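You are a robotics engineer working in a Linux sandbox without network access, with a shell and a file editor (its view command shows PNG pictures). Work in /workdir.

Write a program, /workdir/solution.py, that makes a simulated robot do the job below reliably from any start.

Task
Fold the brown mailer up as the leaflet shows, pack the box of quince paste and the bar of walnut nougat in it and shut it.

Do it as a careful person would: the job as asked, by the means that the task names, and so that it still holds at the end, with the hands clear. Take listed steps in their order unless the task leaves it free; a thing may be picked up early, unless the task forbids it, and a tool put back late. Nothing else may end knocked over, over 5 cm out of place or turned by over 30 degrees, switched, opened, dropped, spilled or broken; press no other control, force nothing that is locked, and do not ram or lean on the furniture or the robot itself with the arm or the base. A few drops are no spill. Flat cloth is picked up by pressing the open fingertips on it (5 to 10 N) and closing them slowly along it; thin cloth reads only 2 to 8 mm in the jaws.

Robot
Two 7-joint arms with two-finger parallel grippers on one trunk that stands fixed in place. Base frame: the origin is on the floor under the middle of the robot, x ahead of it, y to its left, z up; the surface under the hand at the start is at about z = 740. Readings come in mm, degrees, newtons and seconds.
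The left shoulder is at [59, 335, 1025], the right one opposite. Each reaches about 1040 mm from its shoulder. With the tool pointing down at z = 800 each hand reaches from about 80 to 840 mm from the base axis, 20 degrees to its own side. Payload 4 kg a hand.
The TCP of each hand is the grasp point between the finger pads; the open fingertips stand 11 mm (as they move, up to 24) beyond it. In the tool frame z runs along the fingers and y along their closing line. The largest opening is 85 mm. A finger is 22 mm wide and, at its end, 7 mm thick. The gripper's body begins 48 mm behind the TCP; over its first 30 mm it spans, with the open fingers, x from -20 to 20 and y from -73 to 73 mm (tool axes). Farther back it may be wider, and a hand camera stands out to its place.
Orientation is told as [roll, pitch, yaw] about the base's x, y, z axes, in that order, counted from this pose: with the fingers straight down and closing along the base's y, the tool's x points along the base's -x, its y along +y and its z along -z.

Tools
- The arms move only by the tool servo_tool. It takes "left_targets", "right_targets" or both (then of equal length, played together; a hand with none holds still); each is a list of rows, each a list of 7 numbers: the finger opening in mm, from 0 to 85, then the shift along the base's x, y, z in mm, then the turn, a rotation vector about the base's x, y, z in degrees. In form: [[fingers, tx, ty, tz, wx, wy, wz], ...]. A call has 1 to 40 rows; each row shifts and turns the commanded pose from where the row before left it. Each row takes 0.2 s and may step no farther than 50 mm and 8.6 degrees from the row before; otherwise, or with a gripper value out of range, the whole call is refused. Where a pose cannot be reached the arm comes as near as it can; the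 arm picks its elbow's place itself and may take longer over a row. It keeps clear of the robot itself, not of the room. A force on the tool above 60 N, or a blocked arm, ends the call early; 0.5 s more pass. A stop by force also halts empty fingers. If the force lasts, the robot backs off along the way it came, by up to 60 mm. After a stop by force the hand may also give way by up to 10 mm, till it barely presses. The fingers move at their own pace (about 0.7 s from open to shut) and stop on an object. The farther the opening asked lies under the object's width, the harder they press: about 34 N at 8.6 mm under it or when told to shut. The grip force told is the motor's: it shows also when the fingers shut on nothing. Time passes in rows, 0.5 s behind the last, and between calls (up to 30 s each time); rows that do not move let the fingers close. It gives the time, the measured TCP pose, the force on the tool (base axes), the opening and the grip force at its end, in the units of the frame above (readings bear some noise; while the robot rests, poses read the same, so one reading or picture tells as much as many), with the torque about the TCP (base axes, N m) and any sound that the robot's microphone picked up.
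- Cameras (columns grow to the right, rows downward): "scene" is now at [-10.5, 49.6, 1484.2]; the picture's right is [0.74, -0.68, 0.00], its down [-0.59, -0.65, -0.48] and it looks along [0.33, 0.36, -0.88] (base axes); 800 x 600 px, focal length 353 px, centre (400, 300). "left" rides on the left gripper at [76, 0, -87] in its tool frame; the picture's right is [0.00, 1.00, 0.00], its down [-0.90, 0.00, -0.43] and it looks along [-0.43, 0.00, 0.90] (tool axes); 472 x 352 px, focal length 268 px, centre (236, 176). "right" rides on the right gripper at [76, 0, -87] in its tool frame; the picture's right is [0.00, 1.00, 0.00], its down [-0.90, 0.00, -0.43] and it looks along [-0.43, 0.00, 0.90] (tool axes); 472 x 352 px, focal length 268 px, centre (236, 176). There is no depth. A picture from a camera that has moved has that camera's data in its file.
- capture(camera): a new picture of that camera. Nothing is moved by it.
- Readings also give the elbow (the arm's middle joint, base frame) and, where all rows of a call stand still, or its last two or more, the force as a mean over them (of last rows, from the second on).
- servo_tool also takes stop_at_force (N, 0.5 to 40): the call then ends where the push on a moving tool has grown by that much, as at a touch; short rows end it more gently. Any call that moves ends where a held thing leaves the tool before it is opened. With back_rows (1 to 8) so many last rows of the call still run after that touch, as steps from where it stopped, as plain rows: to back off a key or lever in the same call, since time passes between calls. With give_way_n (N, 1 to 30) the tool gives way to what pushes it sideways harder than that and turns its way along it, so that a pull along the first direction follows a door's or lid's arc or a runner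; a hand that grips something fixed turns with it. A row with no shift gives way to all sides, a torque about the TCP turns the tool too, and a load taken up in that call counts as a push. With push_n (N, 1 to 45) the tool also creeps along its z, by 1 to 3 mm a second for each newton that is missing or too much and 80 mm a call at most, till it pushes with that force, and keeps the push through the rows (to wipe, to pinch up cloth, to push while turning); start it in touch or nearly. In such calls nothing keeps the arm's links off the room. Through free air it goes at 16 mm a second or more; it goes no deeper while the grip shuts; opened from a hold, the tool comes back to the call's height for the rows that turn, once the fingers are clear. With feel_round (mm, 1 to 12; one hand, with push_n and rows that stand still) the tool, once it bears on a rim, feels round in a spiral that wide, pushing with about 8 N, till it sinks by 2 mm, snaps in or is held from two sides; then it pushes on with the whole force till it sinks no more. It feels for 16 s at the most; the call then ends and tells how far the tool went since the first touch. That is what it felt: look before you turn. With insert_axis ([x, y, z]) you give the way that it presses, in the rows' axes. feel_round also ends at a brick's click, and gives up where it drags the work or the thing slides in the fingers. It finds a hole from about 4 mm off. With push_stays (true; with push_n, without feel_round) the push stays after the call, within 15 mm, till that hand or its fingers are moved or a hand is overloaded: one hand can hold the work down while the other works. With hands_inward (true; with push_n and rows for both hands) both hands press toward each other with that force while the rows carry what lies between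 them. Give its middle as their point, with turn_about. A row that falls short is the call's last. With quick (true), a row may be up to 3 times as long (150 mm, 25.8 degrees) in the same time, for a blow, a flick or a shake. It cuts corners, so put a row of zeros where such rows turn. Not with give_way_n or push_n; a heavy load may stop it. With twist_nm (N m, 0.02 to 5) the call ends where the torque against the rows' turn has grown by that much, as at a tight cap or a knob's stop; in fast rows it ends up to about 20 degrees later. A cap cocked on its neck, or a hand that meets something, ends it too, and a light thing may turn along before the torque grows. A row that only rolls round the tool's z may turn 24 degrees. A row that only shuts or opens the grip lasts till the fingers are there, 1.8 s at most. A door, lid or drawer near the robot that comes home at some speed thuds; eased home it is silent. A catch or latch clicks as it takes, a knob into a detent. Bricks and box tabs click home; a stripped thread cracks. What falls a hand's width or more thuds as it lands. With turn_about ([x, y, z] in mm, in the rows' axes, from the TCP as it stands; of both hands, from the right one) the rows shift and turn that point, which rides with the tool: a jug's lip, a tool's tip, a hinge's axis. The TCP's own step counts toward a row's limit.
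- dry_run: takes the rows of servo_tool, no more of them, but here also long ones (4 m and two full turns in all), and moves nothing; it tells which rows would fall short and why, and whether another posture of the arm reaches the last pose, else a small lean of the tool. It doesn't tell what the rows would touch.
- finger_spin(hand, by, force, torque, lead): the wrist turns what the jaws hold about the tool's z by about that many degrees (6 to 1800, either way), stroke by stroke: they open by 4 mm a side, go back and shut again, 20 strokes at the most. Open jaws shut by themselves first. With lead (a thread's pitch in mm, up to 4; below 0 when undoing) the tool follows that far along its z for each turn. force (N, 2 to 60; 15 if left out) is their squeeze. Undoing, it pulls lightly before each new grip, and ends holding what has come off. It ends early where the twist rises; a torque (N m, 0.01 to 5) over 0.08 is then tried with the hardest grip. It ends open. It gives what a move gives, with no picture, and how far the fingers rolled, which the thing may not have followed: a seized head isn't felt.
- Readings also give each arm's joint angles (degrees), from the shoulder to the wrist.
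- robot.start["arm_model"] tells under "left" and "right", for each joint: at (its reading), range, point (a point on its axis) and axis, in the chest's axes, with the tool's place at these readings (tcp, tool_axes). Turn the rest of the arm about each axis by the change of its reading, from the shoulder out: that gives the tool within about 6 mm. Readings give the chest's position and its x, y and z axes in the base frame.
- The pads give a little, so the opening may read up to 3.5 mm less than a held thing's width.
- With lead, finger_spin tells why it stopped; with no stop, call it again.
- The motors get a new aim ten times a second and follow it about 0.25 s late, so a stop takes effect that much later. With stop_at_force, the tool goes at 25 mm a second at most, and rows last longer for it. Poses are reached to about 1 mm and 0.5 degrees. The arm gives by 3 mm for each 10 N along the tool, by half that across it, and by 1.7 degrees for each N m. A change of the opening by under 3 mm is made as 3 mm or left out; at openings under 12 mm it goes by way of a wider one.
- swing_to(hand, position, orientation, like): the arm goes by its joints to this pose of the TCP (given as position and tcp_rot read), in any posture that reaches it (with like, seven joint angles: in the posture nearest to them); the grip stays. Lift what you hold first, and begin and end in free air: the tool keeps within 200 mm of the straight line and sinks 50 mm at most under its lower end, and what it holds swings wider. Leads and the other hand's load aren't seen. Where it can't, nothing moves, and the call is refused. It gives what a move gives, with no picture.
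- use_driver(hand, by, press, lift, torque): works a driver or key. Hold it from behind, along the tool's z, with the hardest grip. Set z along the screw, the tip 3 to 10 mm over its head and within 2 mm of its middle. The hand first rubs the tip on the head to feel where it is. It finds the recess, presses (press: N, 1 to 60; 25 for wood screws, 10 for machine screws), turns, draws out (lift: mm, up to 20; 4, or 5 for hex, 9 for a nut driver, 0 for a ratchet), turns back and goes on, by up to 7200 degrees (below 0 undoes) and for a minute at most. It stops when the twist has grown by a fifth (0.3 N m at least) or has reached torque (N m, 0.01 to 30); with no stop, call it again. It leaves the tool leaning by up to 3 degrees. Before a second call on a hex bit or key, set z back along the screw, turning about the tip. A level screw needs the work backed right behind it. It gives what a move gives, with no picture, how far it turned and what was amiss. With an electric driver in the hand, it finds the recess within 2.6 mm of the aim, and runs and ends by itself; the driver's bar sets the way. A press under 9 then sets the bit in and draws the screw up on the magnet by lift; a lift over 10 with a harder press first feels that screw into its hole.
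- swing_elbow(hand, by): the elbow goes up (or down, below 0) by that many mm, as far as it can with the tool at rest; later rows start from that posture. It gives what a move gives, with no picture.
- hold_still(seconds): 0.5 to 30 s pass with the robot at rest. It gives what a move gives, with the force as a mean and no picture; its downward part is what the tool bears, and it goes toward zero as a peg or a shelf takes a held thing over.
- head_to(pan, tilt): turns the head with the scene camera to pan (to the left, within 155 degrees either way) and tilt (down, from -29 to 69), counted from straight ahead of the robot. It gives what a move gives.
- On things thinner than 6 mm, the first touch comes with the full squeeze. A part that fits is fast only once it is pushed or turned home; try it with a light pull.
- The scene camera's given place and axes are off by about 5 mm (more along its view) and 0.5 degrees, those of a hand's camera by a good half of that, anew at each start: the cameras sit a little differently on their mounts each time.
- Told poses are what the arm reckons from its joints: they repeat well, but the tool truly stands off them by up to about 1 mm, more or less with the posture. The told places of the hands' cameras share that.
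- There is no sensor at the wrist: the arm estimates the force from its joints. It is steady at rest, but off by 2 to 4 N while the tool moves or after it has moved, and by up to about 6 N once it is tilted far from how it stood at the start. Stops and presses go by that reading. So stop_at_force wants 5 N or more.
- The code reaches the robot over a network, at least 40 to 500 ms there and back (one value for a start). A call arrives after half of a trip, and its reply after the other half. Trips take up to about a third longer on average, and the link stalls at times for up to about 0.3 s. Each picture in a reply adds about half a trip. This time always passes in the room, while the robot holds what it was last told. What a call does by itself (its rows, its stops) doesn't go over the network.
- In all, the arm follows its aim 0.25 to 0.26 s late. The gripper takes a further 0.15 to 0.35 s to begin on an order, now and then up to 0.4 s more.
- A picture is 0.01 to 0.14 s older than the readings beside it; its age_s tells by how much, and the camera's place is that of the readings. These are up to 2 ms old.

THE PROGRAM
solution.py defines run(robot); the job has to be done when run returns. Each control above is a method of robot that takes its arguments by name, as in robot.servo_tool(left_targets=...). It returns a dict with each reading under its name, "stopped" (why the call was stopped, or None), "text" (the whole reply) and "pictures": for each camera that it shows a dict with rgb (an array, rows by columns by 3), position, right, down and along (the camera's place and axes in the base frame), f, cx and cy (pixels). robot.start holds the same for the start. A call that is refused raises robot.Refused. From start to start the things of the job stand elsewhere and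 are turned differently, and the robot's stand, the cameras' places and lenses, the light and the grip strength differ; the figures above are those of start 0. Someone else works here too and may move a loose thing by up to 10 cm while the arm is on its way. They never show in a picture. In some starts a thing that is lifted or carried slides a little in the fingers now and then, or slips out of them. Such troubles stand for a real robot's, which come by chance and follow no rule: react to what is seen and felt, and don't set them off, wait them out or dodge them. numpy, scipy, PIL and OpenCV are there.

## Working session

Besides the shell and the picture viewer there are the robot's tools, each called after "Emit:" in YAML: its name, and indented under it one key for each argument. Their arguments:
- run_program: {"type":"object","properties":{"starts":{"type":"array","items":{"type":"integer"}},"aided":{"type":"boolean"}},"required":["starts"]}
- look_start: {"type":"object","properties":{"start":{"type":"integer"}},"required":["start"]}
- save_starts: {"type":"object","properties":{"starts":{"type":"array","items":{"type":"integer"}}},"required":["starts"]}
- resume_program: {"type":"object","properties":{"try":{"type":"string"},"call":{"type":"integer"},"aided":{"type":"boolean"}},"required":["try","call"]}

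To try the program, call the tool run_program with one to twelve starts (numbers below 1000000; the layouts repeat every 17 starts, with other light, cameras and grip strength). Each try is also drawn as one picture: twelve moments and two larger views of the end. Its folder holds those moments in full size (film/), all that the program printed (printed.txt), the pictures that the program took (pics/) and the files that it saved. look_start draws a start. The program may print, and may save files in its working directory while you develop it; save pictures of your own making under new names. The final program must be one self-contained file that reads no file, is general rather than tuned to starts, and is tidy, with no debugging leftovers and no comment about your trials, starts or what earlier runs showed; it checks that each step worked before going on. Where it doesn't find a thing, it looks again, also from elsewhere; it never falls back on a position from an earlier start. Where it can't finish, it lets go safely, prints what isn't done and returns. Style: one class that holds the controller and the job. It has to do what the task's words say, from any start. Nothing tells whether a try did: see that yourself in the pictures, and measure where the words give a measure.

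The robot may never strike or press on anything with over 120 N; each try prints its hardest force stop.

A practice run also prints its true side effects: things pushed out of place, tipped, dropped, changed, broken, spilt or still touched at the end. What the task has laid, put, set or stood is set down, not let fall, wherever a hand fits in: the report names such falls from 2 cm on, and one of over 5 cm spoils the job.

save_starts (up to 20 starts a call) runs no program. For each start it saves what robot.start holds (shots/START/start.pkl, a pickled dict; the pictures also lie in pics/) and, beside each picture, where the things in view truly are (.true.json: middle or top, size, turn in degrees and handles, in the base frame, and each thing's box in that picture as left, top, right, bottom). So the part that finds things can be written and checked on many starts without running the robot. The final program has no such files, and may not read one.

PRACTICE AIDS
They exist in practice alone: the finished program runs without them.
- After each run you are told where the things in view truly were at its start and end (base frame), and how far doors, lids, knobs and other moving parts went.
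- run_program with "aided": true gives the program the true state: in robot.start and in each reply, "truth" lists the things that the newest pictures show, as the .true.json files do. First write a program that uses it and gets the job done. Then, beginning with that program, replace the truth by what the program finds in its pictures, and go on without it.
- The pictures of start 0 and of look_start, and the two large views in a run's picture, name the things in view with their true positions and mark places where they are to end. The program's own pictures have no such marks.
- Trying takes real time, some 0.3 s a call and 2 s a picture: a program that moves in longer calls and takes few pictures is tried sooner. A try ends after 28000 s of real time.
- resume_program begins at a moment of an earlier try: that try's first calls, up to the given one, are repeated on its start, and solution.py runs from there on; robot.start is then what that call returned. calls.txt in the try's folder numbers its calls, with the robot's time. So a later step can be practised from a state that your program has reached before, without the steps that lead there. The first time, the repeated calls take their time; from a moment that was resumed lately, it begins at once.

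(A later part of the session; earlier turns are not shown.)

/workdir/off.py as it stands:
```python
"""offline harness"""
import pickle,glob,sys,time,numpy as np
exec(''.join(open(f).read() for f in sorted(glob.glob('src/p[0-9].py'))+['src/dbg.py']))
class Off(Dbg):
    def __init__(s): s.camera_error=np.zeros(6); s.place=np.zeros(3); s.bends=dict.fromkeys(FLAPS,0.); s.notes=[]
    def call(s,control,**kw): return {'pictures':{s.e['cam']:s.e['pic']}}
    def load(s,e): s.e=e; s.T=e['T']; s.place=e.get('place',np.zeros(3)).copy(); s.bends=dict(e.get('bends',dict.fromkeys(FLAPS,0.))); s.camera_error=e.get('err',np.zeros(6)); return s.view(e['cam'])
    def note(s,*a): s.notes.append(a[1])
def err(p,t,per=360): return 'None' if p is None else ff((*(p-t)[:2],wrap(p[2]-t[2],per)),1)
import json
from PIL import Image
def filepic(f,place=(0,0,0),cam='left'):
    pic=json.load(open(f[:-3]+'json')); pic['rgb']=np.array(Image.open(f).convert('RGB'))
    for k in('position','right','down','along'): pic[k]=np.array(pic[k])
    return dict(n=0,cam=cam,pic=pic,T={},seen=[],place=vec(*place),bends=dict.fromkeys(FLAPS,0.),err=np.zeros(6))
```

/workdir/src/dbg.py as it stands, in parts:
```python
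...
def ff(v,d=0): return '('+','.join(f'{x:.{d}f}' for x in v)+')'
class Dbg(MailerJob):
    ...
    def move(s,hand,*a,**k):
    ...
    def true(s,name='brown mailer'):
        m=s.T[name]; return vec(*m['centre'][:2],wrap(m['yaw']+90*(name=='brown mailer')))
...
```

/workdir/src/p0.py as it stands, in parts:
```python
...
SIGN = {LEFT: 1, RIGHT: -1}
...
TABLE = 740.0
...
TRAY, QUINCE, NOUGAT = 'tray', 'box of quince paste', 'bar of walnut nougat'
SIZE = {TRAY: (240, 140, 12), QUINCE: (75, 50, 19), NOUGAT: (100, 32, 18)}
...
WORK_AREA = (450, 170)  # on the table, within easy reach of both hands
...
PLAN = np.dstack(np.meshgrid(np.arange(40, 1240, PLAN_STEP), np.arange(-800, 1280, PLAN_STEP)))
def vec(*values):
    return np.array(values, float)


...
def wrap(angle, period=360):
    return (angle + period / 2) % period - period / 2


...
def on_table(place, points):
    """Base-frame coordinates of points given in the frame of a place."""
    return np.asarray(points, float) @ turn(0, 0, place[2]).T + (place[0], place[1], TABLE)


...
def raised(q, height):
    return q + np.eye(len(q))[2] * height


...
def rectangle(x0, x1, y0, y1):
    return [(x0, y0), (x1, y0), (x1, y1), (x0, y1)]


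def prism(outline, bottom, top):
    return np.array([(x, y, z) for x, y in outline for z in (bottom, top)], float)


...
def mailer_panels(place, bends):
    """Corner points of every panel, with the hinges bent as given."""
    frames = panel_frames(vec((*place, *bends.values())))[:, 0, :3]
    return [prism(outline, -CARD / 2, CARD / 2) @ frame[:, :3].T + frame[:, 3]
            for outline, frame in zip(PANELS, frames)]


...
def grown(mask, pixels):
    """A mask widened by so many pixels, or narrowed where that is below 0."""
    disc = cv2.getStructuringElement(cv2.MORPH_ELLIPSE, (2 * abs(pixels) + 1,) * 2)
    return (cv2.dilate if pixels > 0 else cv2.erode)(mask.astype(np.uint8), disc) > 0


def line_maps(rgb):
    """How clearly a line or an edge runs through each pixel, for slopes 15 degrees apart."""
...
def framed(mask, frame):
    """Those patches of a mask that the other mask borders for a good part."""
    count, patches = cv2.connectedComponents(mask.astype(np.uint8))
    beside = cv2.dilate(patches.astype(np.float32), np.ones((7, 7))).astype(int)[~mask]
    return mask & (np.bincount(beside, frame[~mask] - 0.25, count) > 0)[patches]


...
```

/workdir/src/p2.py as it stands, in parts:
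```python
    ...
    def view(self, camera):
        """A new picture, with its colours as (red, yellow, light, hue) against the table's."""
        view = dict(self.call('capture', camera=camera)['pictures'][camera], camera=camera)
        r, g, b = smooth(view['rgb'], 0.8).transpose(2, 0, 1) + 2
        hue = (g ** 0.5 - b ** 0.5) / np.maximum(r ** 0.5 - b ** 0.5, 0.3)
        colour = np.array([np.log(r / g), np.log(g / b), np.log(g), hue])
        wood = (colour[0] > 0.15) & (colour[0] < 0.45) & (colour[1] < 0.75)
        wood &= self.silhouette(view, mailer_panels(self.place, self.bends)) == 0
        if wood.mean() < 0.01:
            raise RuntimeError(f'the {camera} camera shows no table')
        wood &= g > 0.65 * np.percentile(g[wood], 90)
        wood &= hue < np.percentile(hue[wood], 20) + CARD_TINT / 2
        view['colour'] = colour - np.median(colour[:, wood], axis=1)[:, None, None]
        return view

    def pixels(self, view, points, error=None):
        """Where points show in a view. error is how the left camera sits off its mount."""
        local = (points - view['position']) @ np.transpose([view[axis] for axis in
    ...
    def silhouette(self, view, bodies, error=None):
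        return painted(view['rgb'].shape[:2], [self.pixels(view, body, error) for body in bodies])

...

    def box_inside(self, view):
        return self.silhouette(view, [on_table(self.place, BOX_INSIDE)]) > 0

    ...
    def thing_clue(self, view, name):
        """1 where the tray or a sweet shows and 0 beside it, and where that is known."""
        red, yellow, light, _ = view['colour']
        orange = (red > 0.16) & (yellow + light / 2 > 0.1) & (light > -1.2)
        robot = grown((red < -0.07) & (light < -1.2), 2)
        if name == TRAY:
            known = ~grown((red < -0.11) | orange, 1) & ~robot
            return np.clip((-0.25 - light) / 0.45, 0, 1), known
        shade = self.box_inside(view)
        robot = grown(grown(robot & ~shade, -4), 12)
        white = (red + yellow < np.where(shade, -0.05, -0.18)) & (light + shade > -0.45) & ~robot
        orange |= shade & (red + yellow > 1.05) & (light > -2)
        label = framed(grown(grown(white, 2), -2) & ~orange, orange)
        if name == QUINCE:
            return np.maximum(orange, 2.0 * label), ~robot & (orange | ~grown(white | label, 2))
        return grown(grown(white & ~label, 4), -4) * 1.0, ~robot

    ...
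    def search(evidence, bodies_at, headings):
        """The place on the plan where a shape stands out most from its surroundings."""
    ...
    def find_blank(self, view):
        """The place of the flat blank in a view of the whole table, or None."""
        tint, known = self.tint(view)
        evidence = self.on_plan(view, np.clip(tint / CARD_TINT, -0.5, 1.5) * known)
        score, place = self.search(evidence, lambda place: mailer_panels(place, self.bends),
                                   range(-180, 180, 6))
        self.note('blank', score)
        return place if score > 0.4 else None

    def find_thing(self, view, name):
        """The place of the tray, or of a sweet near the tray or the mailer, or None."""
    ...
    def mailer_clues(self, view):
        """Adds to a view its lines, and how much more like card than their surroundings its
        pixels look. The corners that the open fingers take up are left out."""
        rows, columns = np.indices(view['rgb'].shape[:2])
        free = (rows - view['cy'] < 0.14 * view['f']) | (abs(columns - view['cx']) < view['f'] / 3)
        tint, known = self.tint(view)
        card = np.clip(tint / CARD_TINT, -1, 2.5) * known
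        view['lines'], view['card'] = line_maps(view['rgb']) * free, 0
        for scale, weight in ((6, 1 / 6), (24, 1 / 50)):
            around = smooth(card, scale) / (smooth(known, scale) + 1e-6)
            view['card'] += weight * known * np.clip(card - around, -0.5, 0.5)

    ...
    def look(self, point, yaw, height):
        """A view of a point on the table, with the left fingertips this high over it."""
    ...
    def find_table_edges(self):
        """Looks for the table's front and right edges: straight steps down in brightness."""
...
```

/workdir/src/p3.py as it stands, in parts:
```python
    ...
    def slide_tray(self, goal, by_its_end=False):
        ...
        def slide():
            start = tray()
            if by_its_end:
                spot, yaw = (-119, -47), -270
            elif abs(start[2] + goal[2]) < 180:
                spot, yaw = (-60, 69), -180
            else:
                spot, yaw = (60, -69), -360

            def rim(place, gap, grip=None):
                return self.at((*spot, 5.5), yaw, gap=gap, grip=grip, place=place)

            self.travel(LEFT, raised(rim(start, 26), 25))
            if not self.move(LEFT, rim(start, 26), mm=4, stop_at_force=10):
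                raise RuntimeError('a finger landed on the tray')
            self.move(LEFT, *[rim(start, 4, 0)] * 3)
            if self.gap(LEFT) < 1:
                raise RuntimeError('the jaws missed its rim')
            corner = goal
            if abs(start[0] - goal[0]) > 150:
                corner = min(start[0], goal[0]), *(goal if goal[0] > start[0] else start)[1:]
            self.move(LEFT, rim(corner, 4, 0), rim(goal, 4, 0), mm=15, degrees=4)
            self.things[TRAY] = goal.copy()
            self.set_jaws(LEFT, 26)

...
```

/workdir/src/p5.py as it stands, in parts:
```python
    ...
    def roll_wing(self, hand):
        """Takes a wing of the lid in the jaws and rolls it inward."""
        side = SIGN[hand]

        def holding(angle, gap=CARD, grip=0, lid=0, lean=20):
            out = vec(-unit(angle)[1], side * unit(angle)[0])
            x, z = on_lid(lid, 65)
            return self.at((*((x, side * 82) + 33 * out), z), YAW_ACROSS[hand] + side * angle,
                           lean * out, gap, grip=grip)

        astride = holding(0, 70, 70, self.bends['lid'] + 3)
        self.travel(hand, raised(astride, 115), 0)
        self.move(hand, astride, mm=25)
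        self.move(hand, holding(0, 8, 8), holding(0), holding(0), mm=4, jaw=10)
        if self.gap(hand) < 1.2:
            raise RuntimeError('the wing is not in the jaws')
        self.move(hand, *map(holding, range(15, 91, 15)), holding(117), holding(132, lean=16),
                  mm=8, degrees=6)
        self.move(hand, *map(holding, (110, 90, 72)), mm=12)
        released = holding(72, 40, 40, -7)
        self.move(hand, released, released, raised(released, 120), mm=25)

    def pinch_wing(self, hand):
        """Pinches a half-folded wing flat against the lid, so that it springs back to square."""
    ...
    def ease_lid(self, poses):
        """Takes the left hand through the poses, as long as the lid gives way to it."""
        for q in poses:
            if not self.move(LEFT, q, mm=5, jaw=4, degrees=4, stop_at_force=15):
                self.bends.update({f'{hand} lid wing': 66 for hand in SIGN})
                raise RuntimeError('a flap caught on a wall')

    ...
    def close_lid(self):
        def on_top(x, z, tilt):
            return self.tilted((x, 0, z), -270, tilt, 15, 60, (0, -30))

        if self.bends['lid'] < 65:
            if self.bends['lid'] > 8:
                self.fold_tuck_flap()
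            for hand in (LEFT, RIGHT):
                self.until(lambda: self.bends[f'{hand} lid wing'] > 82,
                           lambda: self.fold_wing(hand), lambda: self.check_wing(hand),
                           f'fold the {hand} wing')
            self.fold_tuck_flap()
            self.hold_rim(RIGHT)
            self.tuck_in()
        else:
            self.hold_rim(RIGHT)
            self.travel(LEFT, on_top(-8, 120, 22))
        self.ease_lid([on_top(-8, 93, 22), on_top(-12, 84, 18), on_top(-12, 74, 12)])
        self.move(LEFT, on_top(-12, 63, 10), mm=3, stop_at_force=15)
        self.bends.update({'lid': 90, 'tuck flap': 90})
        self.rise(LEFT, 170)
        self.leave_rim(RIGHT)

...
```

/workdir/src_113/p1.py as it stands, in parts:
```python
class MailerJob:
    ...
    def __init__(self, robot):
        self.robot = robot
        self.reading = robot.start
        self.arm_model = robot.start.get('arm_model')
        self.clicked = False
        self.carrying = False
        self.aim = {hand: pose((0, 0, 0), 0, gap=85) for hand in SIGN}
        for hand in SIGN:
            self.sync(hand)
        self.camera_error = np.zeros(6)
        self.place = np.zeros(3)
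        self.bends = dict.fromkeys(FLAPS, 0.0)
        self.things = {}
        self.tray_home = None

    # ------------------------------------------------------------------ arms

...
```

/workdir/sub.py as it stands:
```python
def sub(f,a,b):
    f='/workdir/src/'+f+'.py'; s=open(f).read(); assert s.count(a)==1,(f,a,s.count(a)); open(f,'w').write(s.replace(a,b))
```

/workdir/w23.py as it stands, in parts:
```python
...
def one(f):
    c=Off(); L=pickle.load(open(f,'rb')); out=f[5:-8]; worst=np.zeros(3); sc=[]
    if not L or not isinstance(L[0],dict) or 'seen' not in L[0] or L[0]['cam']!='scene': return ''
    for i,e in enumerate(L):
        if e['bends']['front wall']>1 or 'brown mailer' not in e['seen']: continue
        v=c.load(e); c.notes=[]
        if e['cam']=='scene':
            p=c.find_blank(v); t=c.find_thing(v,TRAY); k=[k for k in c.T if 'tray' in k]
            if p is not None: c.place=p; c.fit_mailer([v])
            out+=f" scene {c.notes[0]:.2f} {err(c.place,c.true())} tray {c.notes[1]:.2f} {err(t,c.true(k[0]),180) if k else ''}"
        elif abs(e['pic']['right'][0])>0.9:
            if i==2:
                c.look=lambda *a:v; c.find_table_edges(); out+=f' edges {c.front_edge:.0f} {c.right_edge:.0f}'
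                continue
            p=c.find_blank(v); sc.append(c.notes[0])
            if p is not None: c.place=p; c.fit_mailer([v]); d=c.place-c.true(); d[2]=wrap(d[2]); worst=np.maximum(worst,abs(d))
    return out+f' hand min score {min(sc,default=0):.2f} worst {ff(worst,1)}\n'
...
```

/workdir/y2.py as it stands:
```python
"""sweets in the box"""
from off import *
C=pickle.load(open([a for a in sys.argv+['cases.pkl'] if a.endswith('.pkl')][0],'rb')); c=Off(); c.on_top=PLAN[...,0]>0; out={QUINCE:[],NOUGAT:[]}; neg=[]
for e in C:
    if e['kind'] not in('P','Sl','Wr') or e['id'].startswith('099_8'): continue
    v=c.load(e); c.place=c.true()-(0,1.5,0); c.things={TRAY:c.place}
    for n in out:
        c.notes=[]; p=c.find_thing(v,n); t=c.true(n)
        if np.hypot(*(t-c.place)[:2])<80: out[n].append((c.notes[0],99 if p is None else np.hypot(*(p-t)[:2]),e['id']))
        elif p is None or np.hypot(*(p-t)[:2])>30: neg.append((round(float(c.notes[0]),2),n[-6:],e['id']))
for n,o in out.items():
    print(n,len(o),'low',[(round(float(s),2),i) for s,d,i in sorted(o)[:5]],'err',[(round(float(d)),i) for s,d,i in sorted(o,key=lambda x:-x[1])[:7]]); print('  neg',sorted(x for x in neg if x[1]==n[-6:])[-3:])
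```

View /workdir/pics/a.png

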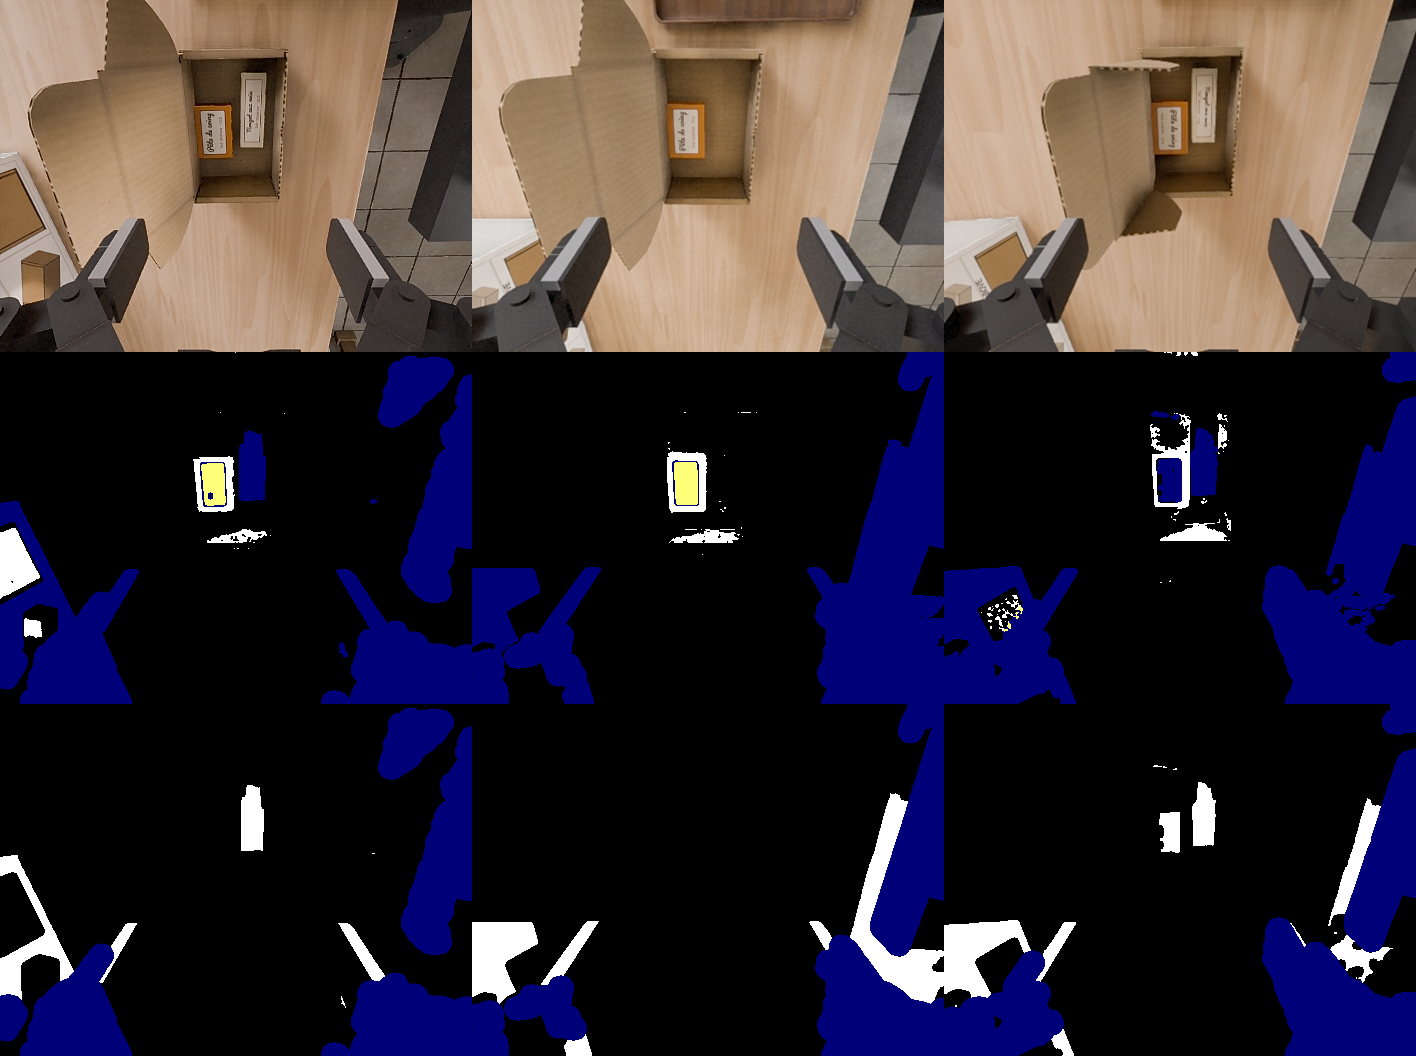

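```bash
cd /workdir && cat > y3.py <<'P'
from off import *
C=pickle.load(open('cases.pkl','rb')); c=Off(); S={}
for e in C:
    if e['kind'] not in('P','Wr') or e['id'].startswith('099_8'): continue
    v=c.load(e); c.place=c.true()-(0,1.5,0)
    if np.hypot(*(c.true(NOUGAT)-c.place)[:2])>80: continue
    sh=c.box_inside(v); col=v['colour'][:3]; col=col-np.median(col[:,sh],axis=1)[:,None,None]
    top=lambda n,m:c.silhouette(v,[on_table(c.true(n),prism(rectangle(m-SIZE[n][0]/2,SIZE[n][0]/2-m,m-SIZE[n][1]/2,SIZE[n][1]/2-m),22,22))])>0.5
    for k,m in dict(noug=top(NOUGAT,3),label=top(QUINCE,12),border=top(QUINCE,2)&~top(QUINCE,5),card=sh&~top(NOUGAT,-7)&~top(QUINCE,-7)).items():
        S.setdefault(k,[]).append([np.percentile(x[m],[10,50,90]) for x in (col[0],col[0]+col[1],col[2],col[0]+col[1]-col[2]/4)])
for k,a in S.items():
    a=np.array(a); print(k,' | '.join(f'{n} {a[:,i,0].min():.2f} {np.median(a[:,i,0]):.2f} [{np.median(a[:,i,1]):.2f}] {np.median(a[:,i,2]):.2f} {a[:,i,2].max():.2f}' for i,n in enumerate(('red','sat','light','mix'))))
P
python y3.py
```

```text
noug red -0.34 -0.30 [-0.26] -0.22 -0.17 | sat -1.04 -0.84 [-0.75] -0.64 -0.41 | light 0.51 0.83 [1.15] 1.32 1.47 | mix -1.36 -1.18 [-1.04] -0.85 -0.53
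label red -0.36 -0.30 [-0.28] -0.22 -0.18 | sat -0.98 -0.85 [-0.81] -0.71 -0.53 | light 0.47 0.76 [1.15] 1.27 1.53 | mix -1.33 -1.16 [-1.11] -0.90 -0.65
border red 0.13 0.22 [0.29] 0.32 0.52 | sat 0.12 0.68 [1.12] 1.72 2.20 | light -0.68 0.04 [0.40] 0.60 0.76 | mix -0.04 0.60 [1.06] 1.61 2.08
card red -0.17 -0.07 [0.02] 0.17 0.31 | sat -0.61 -0.23 [0.07] 0.57 0.72 | light -1.49 -0.94 [-0.23] 0.25 0.85 | mix -0.73 -0.19 [0.13] 0.77 0.99
```

```bash
cd /workdir && python - <<'P'
from sub import sub
s=open('src/p2.py').read()
a=s.index("        red, yellow, light, _ = view['colour']\n        orange"); b=s.index("        label = framed(")
s=s[:a]+'''        shade, colour = self.box_inside(view), view['colour']
        if shade.any():  # inside the box, its own card is the measure
            colour = colour - shade * np.median(colour[:, shade], axis=1)[:, None, None]
        red, yellow, light, _ = colour
        orange = (red > 0.16) & (yellow + light / 2 > 0.1) & (light > -1.2)
        robot = grown((red < -0.07) & (light < -1.2), 2) & ~shade
        if name == TRAY:
            known = ~grown((red < -0.11) | orange, 1) & ~robot
            return np.clip((-0.25 - light) / 0.45, 0, 1), known
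        robot = grown(grown(robot, -4), 12) | view['fingers']
        white = (red + yellow < -0.18 - 0.25 * shade) & (light > -0.45 + 0.6 * shade) & ~robot
'''+s[b:]
open('src/p2.py','w').write(s)
sub('p2','''[:, None, None]
        return view
''','''[:, None, None]
        down, across = (np.indices(g.shape).T - (view['cy'], view['cx'])).T / view['f']
        view['fingers'] = (down > 0.14) & (abs(across) > 0.33) & (camera != 'scene')
        return view
''')
sub('p2','''        """Adds to a view its lines, and how much more like card than their surroundings its
        pixels look. The corners that the open fingers take up are left out."""
        rows, columns = np.indices(view['rgb'].shape[:2])
        free = (rows - view['cy'] < 0.14 * view['f']) | (abs(columns - view['cx']) < view['f'] / 3)
''','''        """Adds to a view its lines, and how much each pixel stands out as card."""
''')
sub('p2',"line_maps(view['rgb']) * free","line_maps(view['rgb']) * ~view['fingers']")
P
export OMP_NUM_THREADS=1 OPENBLAS_NUM_THREADS=1; python y2.py; cat w16.py; sed -i 's/c.fit_mailer/c.fit_blank/g' w23.py
```

```text
box of quince paste 69 low [(1.3, '100_9:291'), (1.3, '100_9:373'), (1.31, '100_9:309'), (1.31, '096_4:277'), (1.31, '101_13:414')] err [(4, '112_241:409'), (3, '112_345:278'), (3, '112_241:347'), (3, '112_240:392'), (3, '112_242:306'), (3, '101_11:434'), (3, '101_11:353')]
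  neg [(0.27, ' paste', '112_345:243'), (0.27, ' paste', '112_347:273'), (0.37, ' paste', '112_328:247')]
bar of walnut nougat 46 low [(0.85, '112_240:330'), (0.86, '112_250:382'), (0.87, '112_240:392'), (0.89, '112_242:368'), (0.89, '096_4:356')] err [(7, '099_5:290'), (2, '100_9:373'), (2, '112_347:412'), (2, '100_9:309'), (2, '112_347:350'), (2, '112_241:409'), (2, '101_11:371')]
  neg [(0.57, 'nougat', '112_240:310'), (0.59, 'nougat', '112_347:332'), (0.6, 'nougat', '112_347:308')]
from off import *
c=Off()
for f in sorted(glob.glob('runs/%s*/log.pkl'%(sys.argv[1] if len(sys.argv)>1 else '0[89]'))):
    try: L=pickle.load(open(f,'rb'))
    except Exception: continue
    for e in L:
        if e['cam']!='left' or 'err' not in e or 'seen' not in e or QUINCE not in e['seen'] or not {'brown mailer',NOUGAT,'brown mailer lid'}<=set(e['T']): continue
        c.T=e['T']; c.place=e['place']; c.things={TRAY:c.true(([k for k in c.T if 'tray' in k]+[NOUGAT])[0])}; c.on_top=np.ones(PLAN.shape[:2],bool)
        if np.hypot(*(c.true(QUINCE)-c.place)[:2])>60 or c.T['brown mailer lid']['now']>0 or e['bends']['left lid wing']>0: continue
        v=c.load(e); c.camera_error=e['err']; out=''
        for name in (QUINCE,NOUGAT):
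            c.notes=[]; p=c.find_thing(v,name); out+=f" | {c.notes[0]:.2f} {err(p,c.true(name),180)} {'in' if np.hypot(*(c.true(name)-c.place)[:2])<60 else 'out'}"
        print(f[5:-8],e['n'],out)
```

```bash
cd /workdir && python - <<'P'
from sub import sub
sub('p2','''        score, place = self.search(evidence, lambda place: mailer_panels(place, self.bends),
''','''        evidence *= np.linalg.norm(PLAN - WORK_AREA, axis=2) < 760
        score, place = self.search(evidence, lambda place: mailer_panels(place, self.bends),
''')
s=open('w23.py').read()
s=s.replace("c.look=lambda *a:v; c.find_table_edges(); out+=f' edges {c.front_edge:.0f} {c.right_edge:.0f}'","pass").replace('''out+=f" scene''','''out+=f" {ff(c.true())} scene''')
open('w23.py','w').write(s)
P
export OMP_NUM_THREADS=1 OPENBLAS_NUM_THREADS=1; time python w23.py 09[5-9] 10 112; cat > y4.py <<'P'
"""sweets & tray outside the box"""
from off import *
c=Off(); c.on_top=PLAN[...,0]>0; out={QUINCE:[],NOUGAT:[],TRAY:[]}
for f in sorted(f for a in sys.argv[1:] for f in glob.glob(f'runs/{a}*/log.pkl')):
  for e in pickle.load(open(f,'rb')):
    if e['cam']!='left': continue
    c.T=e['T']
    for n in out:
        tn='walnut sweets tray' if n==TRAY else n
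        if tn not in e['seen']: continue
        t=c.true(tn); t[2]+=90*(n==TRAY); pic=dict(e['pic'],camera='left'); px=c.pixels(pic,vec(*t[:2],755))
        if abs(px[0]-236)>25 or not 90<px[1]<230 or (n!=TRAY and (np.hypot(*(t-e['place'])[:2])<80 or e['bends']['left wall top']!=90)): continue
        v=c.load(e); c.things={TRAY:t}; c.notes=[]; p=c.find_thing(v,n)
        out[n].append((c.notes[0],99 if p is None else np.hypot(*(p-t)[:2]),f[5:-8]+':'+str(e['n']),0 if p is None else abs(wrap(p[2]-t[2],180))))
for n,o in out.items(): print(n,len(o),'low',[(round(float(s),2),i) for s,d,i,a in sorted(o)[:4]],'err',[(round(float(d)),i) for s,d,i,a in sorted(o,key=lambda x:-x[1])[:4]],max(x[3] for x in o))
P
python y4.py 112
```

```text
096_start3 (519,579,-46) scene 0.74 (-2.5,2.5,-0.2) tray 1.33  hand min score 0.80 worst (3.6,2.6,0.7)
096_start4 (404,585,9) scene 0.76 (9.0,7.0,-0.6) tray 1.45 (1.6,0.6,89.3) hand min score 0.90 worst (2.6,2.6,0.9)
097_start0 (446,617,-13) scene 0.88 (1.7,5.8,0.0) tray 1.47  hand min score 0.86 worst (4.9,1.7,0.4)
097_start2 (419,646,-39) scene 0.76 (0.1,-5.0,-0.7) tray 1.42  hand min score 0.70 worst (4.2,4.2,0.5)
099_start5 (368,281,-11) scene 0.78 (-0.5,-8.4,-0.1) tray 1.47 (-6.3,-5.3,89.5) hand min score 0.73 worst (6.2,1.5,0.5)
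099_start8 (438,686,-3) scene 0.72 (8.8,-1.8,0.1) tray 1.36 (7.2,-4.2,-89.6) hand min score 0.79 worst (2.4,6.7,0.7)
100_start1 (425,613,30) scene 0.80 (-4.9,0.8,0.0) tray 1.50 (-6.6,-0.1,90.0) hand min score 0.77 worst (5.5,3.9,0.6)
100_start6 (498,579,29) scene 0.80 (-12.9,-2.8,0.1) tray 1.50 (-16.5,-4.2,-89.3) hand min score 0.82 worst (3.6,5.9,0.5)
100_start7 (412,690,21) scene 0.72 (-4.3,0.4,-0.2) tray 1.35 (-9.2,-4.2,-89.8) hand min score 0.83 worst (4.3,3.3,0.5)
100_start9 (444,616,-16) scene 0.72 (-7.3,13.3,0.2) tray 1.43  hand min score 0.79 worst (4.4,4.0,0.7)
101_start10 (439,613,5) scene 0.83 (9.0,5.7,-1.2) tray 1.55 (-0.1,0.3,89.0) hand min score 0.82 worst (3.8,0.8,0.6)
101_start11 (404,635,-30) scene 0.90 (-7.5,-2.5,-0.7) tray 1.48  hand min score 0.91 worst (2.9,3.2,0.3)
101_start12 (456,630,-21) scene 0.72 (0.7,-6.0,0.1) tray 1.54 (-3.1,-6.8,-89.9) hand min score 0.72 worst (1.5,2.6,0.7)
101_start13 (523,585,-48) scene 0.77 (6.9,-10.3,-0.4) tray 1.47  hand min score 0.73 worst (1.8,2.8,0.5)
104_start243 (368,281,-11) scene 0.69 (-1.4,7.4,-0.2) tray 1.42 (-7.1,1.7,89.4) hand min score 0.66 worst (2.6,1.6,0.4)
104_start244 (498,579,29) scene 0.80 (-2.9,-1.3,0.1) tray 1.49  hand min score 0.82 worst (3.6,4.2,0.5)
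104_start245 (412,690,21) scene 0.71 (-8.9,-15.4,0.5) tray 1.48 (-9.8,-12.9,-88.7) hand min score 0.85 worst (2.7,1.0,0.5)
104_start247 (444,616,-16) scene 0.86 (2.5,-14.2,0.1) tray 1.26  hand min score 0.80 worst (3.6,1.1,0.6)
104_start248 (439,613,4) scene 0.67 (7.5,22.6,0.5) tray 1.28  hand min score 0.76 worst (1.0,2.7,0.6)
112_start238 (446,616,-13) scene 0.69 (3.3,-3.3,-0.5) tray 1.44 (0.3,-4.5,89.7) hand min score 0.60 worst (2.7,1.8,0.6)
112_start240 (419,646,-39) scene 0.76 (-3.1,2.0,-0.3) tray 1.51  hand min score 0.88 worst (3.1,1.9,0.5)
112_start241 (519,579,-46) scene 0.75 (-11.3,1.2,-0.2) tray 1.45 (-13.8,3.7,89.7) hand min score 0.71 worst (1.5,3.8,0.6)
112_start242 (404,585,9) scene 0.64 (-1.0,10.4,0.5) tray 1.37 (-1.1,7.1,-90.0) hand min score 0.84 worst (3.0,4.2,0.4)
112_start250 (456,630,-21) scene 0.78 (-2.9,10.5,0.9) tray 1.30  hand min score 0.90 worst (3.9,1.9,0.5)
112_start323 (446,616,-13) scene 0.65 (-2.0,-3.1,0.1) tray 1.41  hand min score 0.99 worst (3.4,3.2,0.7)
112_start328 (368,281,-11) scene 0.85 (-7.0,-4.7,0.7) tray 1.55 (-5.1,0.1,-89.3) hand min score 0.75 worst (2.3,1.1,0.8)
112_start331 (438,686,-3) scene 0.60 (-3.3,1.3,0.0) tray 1.32 (-10.1,2.5,-89.3) hand min score 0.69 worst (4.8,1.4,0.2)
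112_start345 (368,281,-11) scene 0.88 (5.6,2.2,0.1) tray 1.45 (1.0,3.1,89.7) hand min score 0.94 worst (3.1,1.8,0.4)
112_start347 (412,690,21) scene 0.65 (-13.6,-5.8,0.3) tray 1.45 (-10.8,-5.7,-88.9) hand min score 0.71 worst (3.1,5.1,0.2)
112_start348 (438,686,-3) scene 0.61 (-5.3,4.1,1.0) tray 1.01 (-8.3,-1.1,-88.8) hand min score 0.67 worst (0.8,7.1,0.9)
112_start349 (444,616,-16) scene 0.78 (-10.1,0.7,-0.2) tray 1.37  hand min score 0.90 worst (6.2,3.9,0.7)

box of quince paste 25 low [(1.25, '112_start241:301'), (1.31, '112_start240:276'), (1.32, '112_start240:286'), (1.33, '112_start240:290')] err [(4, '112_start347:286'), (4, '112_start347:290'), (4, '112_start347:288'), (3, '112_start250:289')] 0.7142061333869378
bar of walnut nougat 24 low [(0.88, '112_start241:336'), (0.88, '112_start242:293'), (0.89, '112_start241:334'), (0.89, '112_start240:315')] err [(3, '112_start242:270'), (2, '112_start242:268'), (2, '112_start250:307'), (2, '112_start242:266')] 0.7042572321009857
tray 75 low [(0.87, '112_start250:307'), (0.94, '112_start242:293'), (0.98, '112_start348:22'), (0.99, '112_start347:290')] err [(99, '112_start250:307'), (10, '112_start348:22'), (9, '112_start241:23'), (7, '112_start348:14')] 2.6313824070030307
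real	2m7.973s
user	4m3.930s
sys	0m1.128s
```

```bash
cd /workdir && cat > y5.py <<'P'
from off import *
c=Off(); tiles=[]
for a in sys.argv[1:]:
  run,n=a.split(':'); e=[e for e in pickle.load(open(f'runs/{run}/log.pkl','rb')) if e['n']==int(n)][0]
  v=c.load(e); col=[np.asarray(v['rgb'])]; ev,known=c.thing_clue(v,TRAY); im=np.dstack([ev*255.]*3); im[~known]=(0,0,120); col.append(im)
  tiles.append(np.vstack([cv2.resize(x.astype(np.float32),(472,352)) for x in col]))
Image.fromarray(np.hstack(tiles).astype(np.uint8)).save('pics/a.png')
P
python y5.py 112_start348:7 112_start348:22 112_start241:23
```

```text
(no output)
```

View /workdir/pics/a.png

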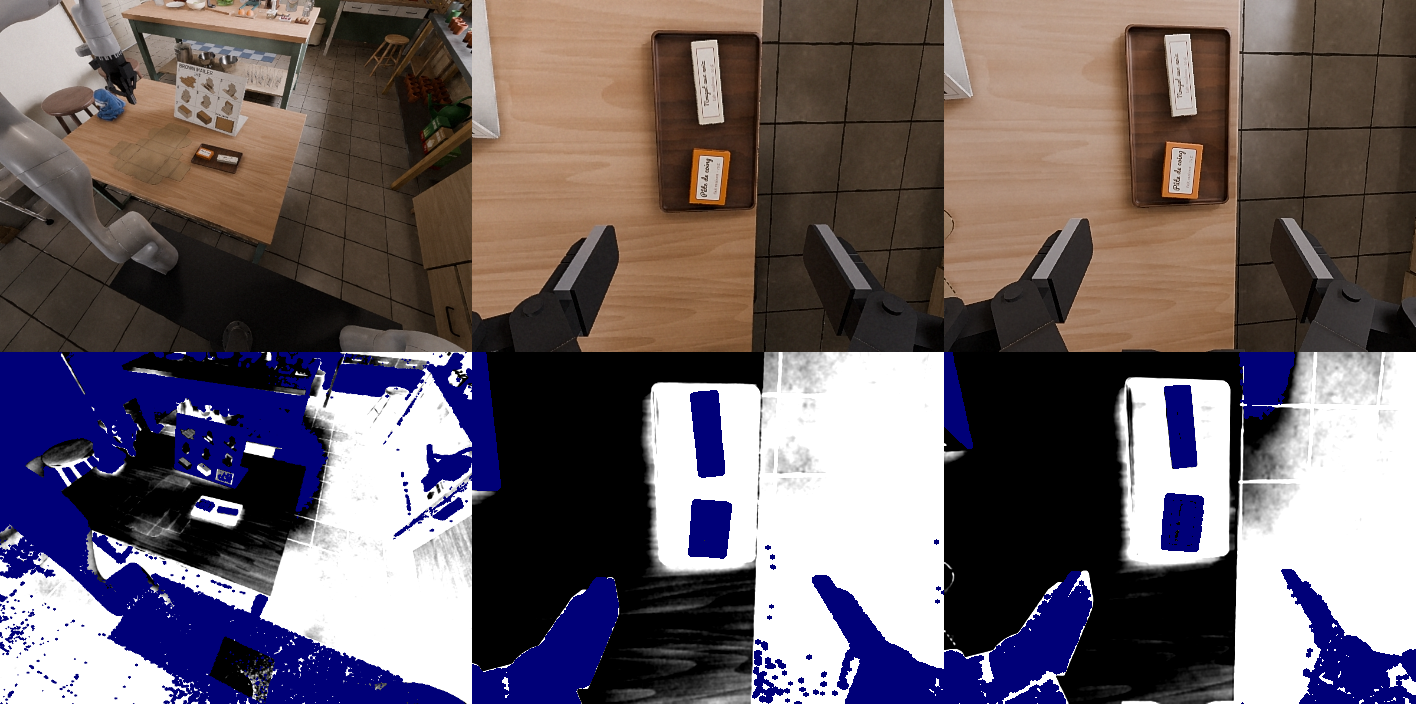

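```bash
cd /workdir && python - <<'P'
from sub import sub
sub('p2','''            known = ~grown((red < -0.11) | orange, 1) & ~robot
            return np.clip((-0.25 - light) / 0.45, 0, 1), known
''','''            known = ~grown((red < -0.11) | orange, 1) & ~robot & self.shows_table(view)
            return np.clip((-TH[0] - light) / TH[1], 0, 1), known
''')
sub('p2','''    def box_inside(self''','''    def shows_table(self, view):
        """The pixels that look onto the table, as far as its edges are known."""
        rays = view['along'] + view['slants'] @ (view['right'], view['down'])
        spots = view['position'] + rays * (TABLE - view['position'][2]) / rays[..., 2:]
        return (spots[..., :2] > (self.front_edge + 8, self.right_edge + 8)).all(2)

    def box_inside(self''')
sub('p2','''        down, across = (np.indices(g.shape).T - (view['cy'], view['cx'])).T / view['f']
''','''        view['slants'] = (np.indices(g.T.shape).T - (view['cx'], view['cy'])) / view['f']
        across, down = view['slants'].transpose(2, 0, 1)
''')
sub('p0','''        self.tray_home = None
''','''        self.tray_home = None
        self.front_edge, self.right_edge = PLAN[0, 0]
''')
s=open('off.py').read().replace("s.notes=[]\n","s.notes=[]; s.front_edge,s.right_edge=PLAN[0,0]\n",1); open('off.py','w').write(s)
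P
cat > y6.py <<'P'
import off,re
from off import *
c=Off(); V=[]
for f in sorted(f for a in sys.argv[1:] for f in glob.glob(f'runs/{a}*/log.pkl')):
  m=re.search(r'spots.*\((.*?),(.*?),[^()]*\)\n',open(f[:-7]+'moves.txt').read())
  if not m: continue
  for e in pickle.load(open(f,'rb')):
    c.T=e['T']; tn='walnut sweets tray'
    if e['cam']!='left' or tn not in e['seen'] or e['pic']['position'][2]<1050: continue
    t=c.true(tn); t[2]+=90; px=c.pixels(dict(e['pic'],camera='left'),vec(*t[:2],755))
    if abs(px[0]-236)<25 and 90<px[1]<150: V.append((f[5:-8]+':'+str(e['n']),e,t,float(m[1]),float(m[2])))
for off.TH in ((0.25,0.45),(0.4,0.4),(0.55,0.3)):
    o=[]
    for i,e,t,c.front_edge,c.right_edge in V:
        v=c.load(e); c.notes=[]; p=c.find_thing(v,TRAY); o.append((c.notes[0],*((p-t)[:2] if p is not None else (99,99))))
    o=np.array(o); print(off.TH,len(o),np.sort(o[:,0])[:4].round(2),o[:,1:].mean(0).round(1),o[:,1:].std(0).round(1),abs(o[:,1:]).max(0).round(1),V[o[:,0].argmin()][0])
P
python y6.py 112 104
```

```text
(0.25, 0.45) 71 [1.05 1.07 1.09 1.14] [-1.9  2. ] [2.4 2.8] [ 8.6 10.8] 112_start347:290
(0.4, 0.4) 71 [1.05 1.07 1.09 1.11] [-2.   1.4] [2.2 2.8] [ 8.2 12. ] 112_start347:290
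(0.55, 0.3) 71 [0.93 0.99 1.   1.04] [-2.2  0.4] [2.1 3.7] [ 7.9 14. ] 104_start244:22Traceback (most recent call last):
  File "<stdin>", line 18, in <module>
  File "/workdir/sub.py", line 2, in sub
    f='/workdir/src/'+f+'.py'; s=open(f).read(); assert s.count(a)==1,(f,a,s.count(a)); open(f,'w').write(s.replace(a,b))
                                                        ^^^^^^^^^^^^^
AssertionError: ('/workdir/src/p0.py', '        self.tray_home = None\n', 0)
```

```bash
cd /workdir && python - <<'P'
from sub import sub
sub('p1','''        self.tray_home = None
''','''        self.tray_home = None
        self.front_edge, self.right_edge = PLAN[0, 0]
''')
s=open('off.py').read().replace("s.notes=[]\n","s.notes=[]; s.front_edge,s.right_edge=PLAN[0,0]\n",1); open('off.py','w').write(s)
s=open('y6.py').read().replace("  for e in pickle.load(open(f,'rb')):\n","  L=pickle.load(open(f,'rb'))\n  for e in L:\n    e['err']=L[-1]['err']\n").replace(",(0.55,0.3))",")").replace("V[o[:,0].argmin()][0])","[(V[i][0],o[i].round(1)) for i in np.argsort(-abs(o[:,1:]).max(1))[:4]])")
open('y6.py','w').write(s)
P
python y6.py 112 104
```

```text
(0.25, 0.45) 71 [1.05 1.07 1.09 1.14] [-1.5  1.7] [1.8 2.7] [ 5.1 10.8] [('112_start347:290', array([ 1.1, -1. , 10.8])), ('112_start347:288', array([ 1.1, -0.8, 10.6])), ('112_start347:286', array([ 1.1, -0.8, 10.2])), ('112_start240:288', array([ 1.2, -2.6,  6.3]))]
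(0.4, 0.4) 71 [1.05 1.07 1.09 1.13] [-1.6  1.1] [1.5 2.7] [ 4.6 12. ] [('112_start347:288', array([ 1.1, -1.5, 12. ])), ('112_start347:290', array([ 1.1, -1.5, 11.7])), ('112_start347:286', array([ 1.1, -1.5, 10.8])), ('112_start240:288', array([ 1.2, -2.8,  4.8]))]
```

```bash
cd /workdir && python - <<'P'
from sub import sub
sub('p2','''            return np.clip((-TH[0] - light) / TH[1], 0, 1), known
''','''            known &= self.silhouette(view, mailer_panels(self.place, self.bends)) == 0
            return np.clip((-0.35 - light) / 0.4, 0, 1), known
''')
P
sed -i 's/((0.25,0.45),(0.4,0.4))/(0,)/' y6.py; python y6.py 112 104; sed -i 's/v=c.load(e); col/v=c.load(e); c.front_edge,c.right_edge=200,-30; col/' y5.py;  python y5.py 112_start347:286 112_start240:288
```

```text
0 71 [1.03 1.05 1.06 1.11] [-1.5  1.3] [1.6 2.4] [4.8 9.4] [('112_start347:290', array([ 1. , -1.3,  9.4])), ('112_start347:288', array([ 1. , -1. ,  9.4])), ('112_start347:286', array([ 1.1, -1.2,  9.2])), ('112_start240:288', array([ 1.1, -2.8,  5.4]))]
```

View /workdir/pics/a.png

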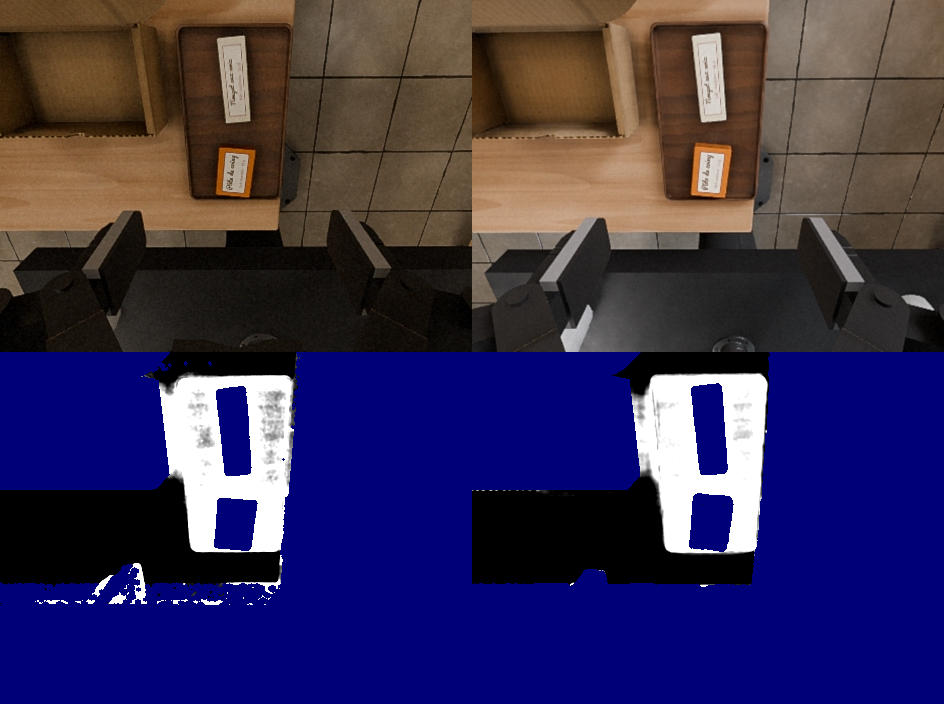

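```bash
cd /workdir && for r in 240 331; do grep -h -B5 -m1 '!!.*force' runs/112_start$r/moves.txt | cut -c1-210; grep -h ' pin:' runs/112_start$r/moves.txt | cut -c1-70 | awk 'NR%3==0'; done; grep -h '!!' runs/112*/moves.txt | sed 's/^\[[0-9]*\] //; s/ [lr](.*!!/ /' | cut -c1-60 | sed 's/[0-9.]* N//; s/row [0-9]*//' | sort | uniq -c | sort -rn | head -20
```

```text
[100] fold_back_wall:917 l(100.5,109.4,116.5) F(5,1,3) g3.3/15.4 | d(1,-1,1) B46 rfe-14 lfe-14 L46
[101] fold_back_wall:920 l(60.1,109.6,134.2) F(5,0,-4) g3.5/14.9 | d(2,-1,1) B85 rfe-14 lfe-14 L8
[102] fold_back_wall:922 l(62.2,109.8,133.7) F(5,1,9) g3.5/15.3 | d(2,-1,1) B83 rfe-14 lfe-14 L11
[103] fold_back_wall:926 l(4.7,109.5,102.5) F(9,2,24) g3.3/15.3 | d(2,-1,1) B144 rbe-18 lbe-18 rfe-14 lfe-14 L-53
[104] fold_back_wall:928 l(78.7,109.4,132.3) F(-1,-1,-9) g2.9/15.1 | d(4,-0,-0) B82 rbe-6 lbe-6 rfe-14 lfe-14 L-3
[105] fold_back_wall:930 l(79.5,109.9,130.3) F(2,-1,1) g20.0/0.5 | d(3,-1,-0) B86 rbe-6 lbe-6 rfe-14 lfe-14 L-12 !!stopped in row 1 (right hand): the force on the tool passed its limit at 60 N (the reading
[60] pin:823 l(42.2,-29.8,2.3) F(2,4,41) g0.0/10.3 | d(2,-1,0) 
[85] pin:823 r(-18.3,-5.9,3.9) F(-9,-11,35) g0.0/9.2 | d(5,2,1) rfe-14
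[122] pin:823 r(-11.9,-6.4,3.1) F(-7,-10,33) g0.0/9.7 | d(5,1,-0) F78 
[141] pin:823 l(-4.6,49.7,2.1) F(-4,3,40) g0.0/10.1 | d(3,-2,1) rbe-6 
[162] pin:823 l(-4.9,49.4,2.2) F(-6,2,41) g0.0/9.7 | d(2,0,1) F69 rfe8
[135] pin:820 l(-6.1,49.3,15.3) F(-1,1,-1) g0.0/19.1 | d(1,-2,0) rbe-10 L-17
[136] pin:821 l(-4.9,49.6,5.1) F(-0,1,-1) g0.0/19.1 | d(1,-2,0) rbe-10 L-17
[137] pin:823 l(-4.5,49.7,2.1) F(-8,1,40) g0.0/21.1 | d(1,-2,0) rbe-10 L-17
[138] swing r(-1.3,-220.3,309.6) F(0,1,1) g0.0/22.8 | d(0,-2,0) rbe-10 L-17(-18,16,-49,108,-39,43,174)
[139] fold_ears:963 r(0.1,-220.2,160.8) F(-0,0,1) g0.0/23.8 | d(0,-2,0) L-17
[140] fold_ear:951 r(111.0,-122.0,15.6) F(0,1,-1) g0.0/23.5 | d(2,-1,2) B69 rbe-10 !!stopped in row 8 (left hand): the force on the tool passed its limit at 60 N (the readings
[60] pin:823 l(42.0,-28.9,2.4) F(-1,4,41) g0.0/21.5 | d(-0,0,0) 
[84] pin:823 r(-18.8,-6.2,4.4) F(-10,-11,34) g0.0/20.7 | d(3,2,-0) 
[118] pin:823 r(-12.1,-6.3,3.7) F(-6,-11,33) g0.0/21.1 | d(2,2,0) F79 
[137] pin:823 l(-4.5,49.7,2.1) F(-8,1,40) g0.0/21.1 | d(1,-2,0) rbe-10
[156] pin:823 l(-4.8,50.8,2.2) F(-8,2,41) g0.0/21.3 | d(0,1,0) F74
[177] pin:823 l(-4.8,50.3,2.3) F(-8,2,39) g0.0/20.8 | d(-0,1,0) F71 rf
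     12 set_down:1185 stopped in  (left hand): the force on th
      1 take:1172 stopped in  (left hand): the held thing left 
      1 set_down:1185 stopped in  (left hand): the force on the
      1 fold_ear:951 stopped in  (left hand): the force on the 
      1 fold_back_wall:930 stopped in  (right hand): the force 
```

```bash
cd /workdir && python - <<'P'
from sub import sub
sub('p5','''                self.bends.update({f'{hand} lid wing': 66 for hand in SIGN})
''','')
sub('p5',"lid wing'] > 82","lid wing'] > 84")
sub('p5','''        self.move(hand, released, released, raised(released, 120), mm=25)
''','''        self.move(hand, released, released, raised(released, 120), mm=25)
        self.bends[f'{hand} lid wing'] = 66
''')
s=open('src/p3.py').read().replace("start, 26)","start, 30)").replace("LEFT, 26)","LEFT, 30)"); open('src/p3.py','w').write(s)
P
./mk all
```

```text
(no output)
```

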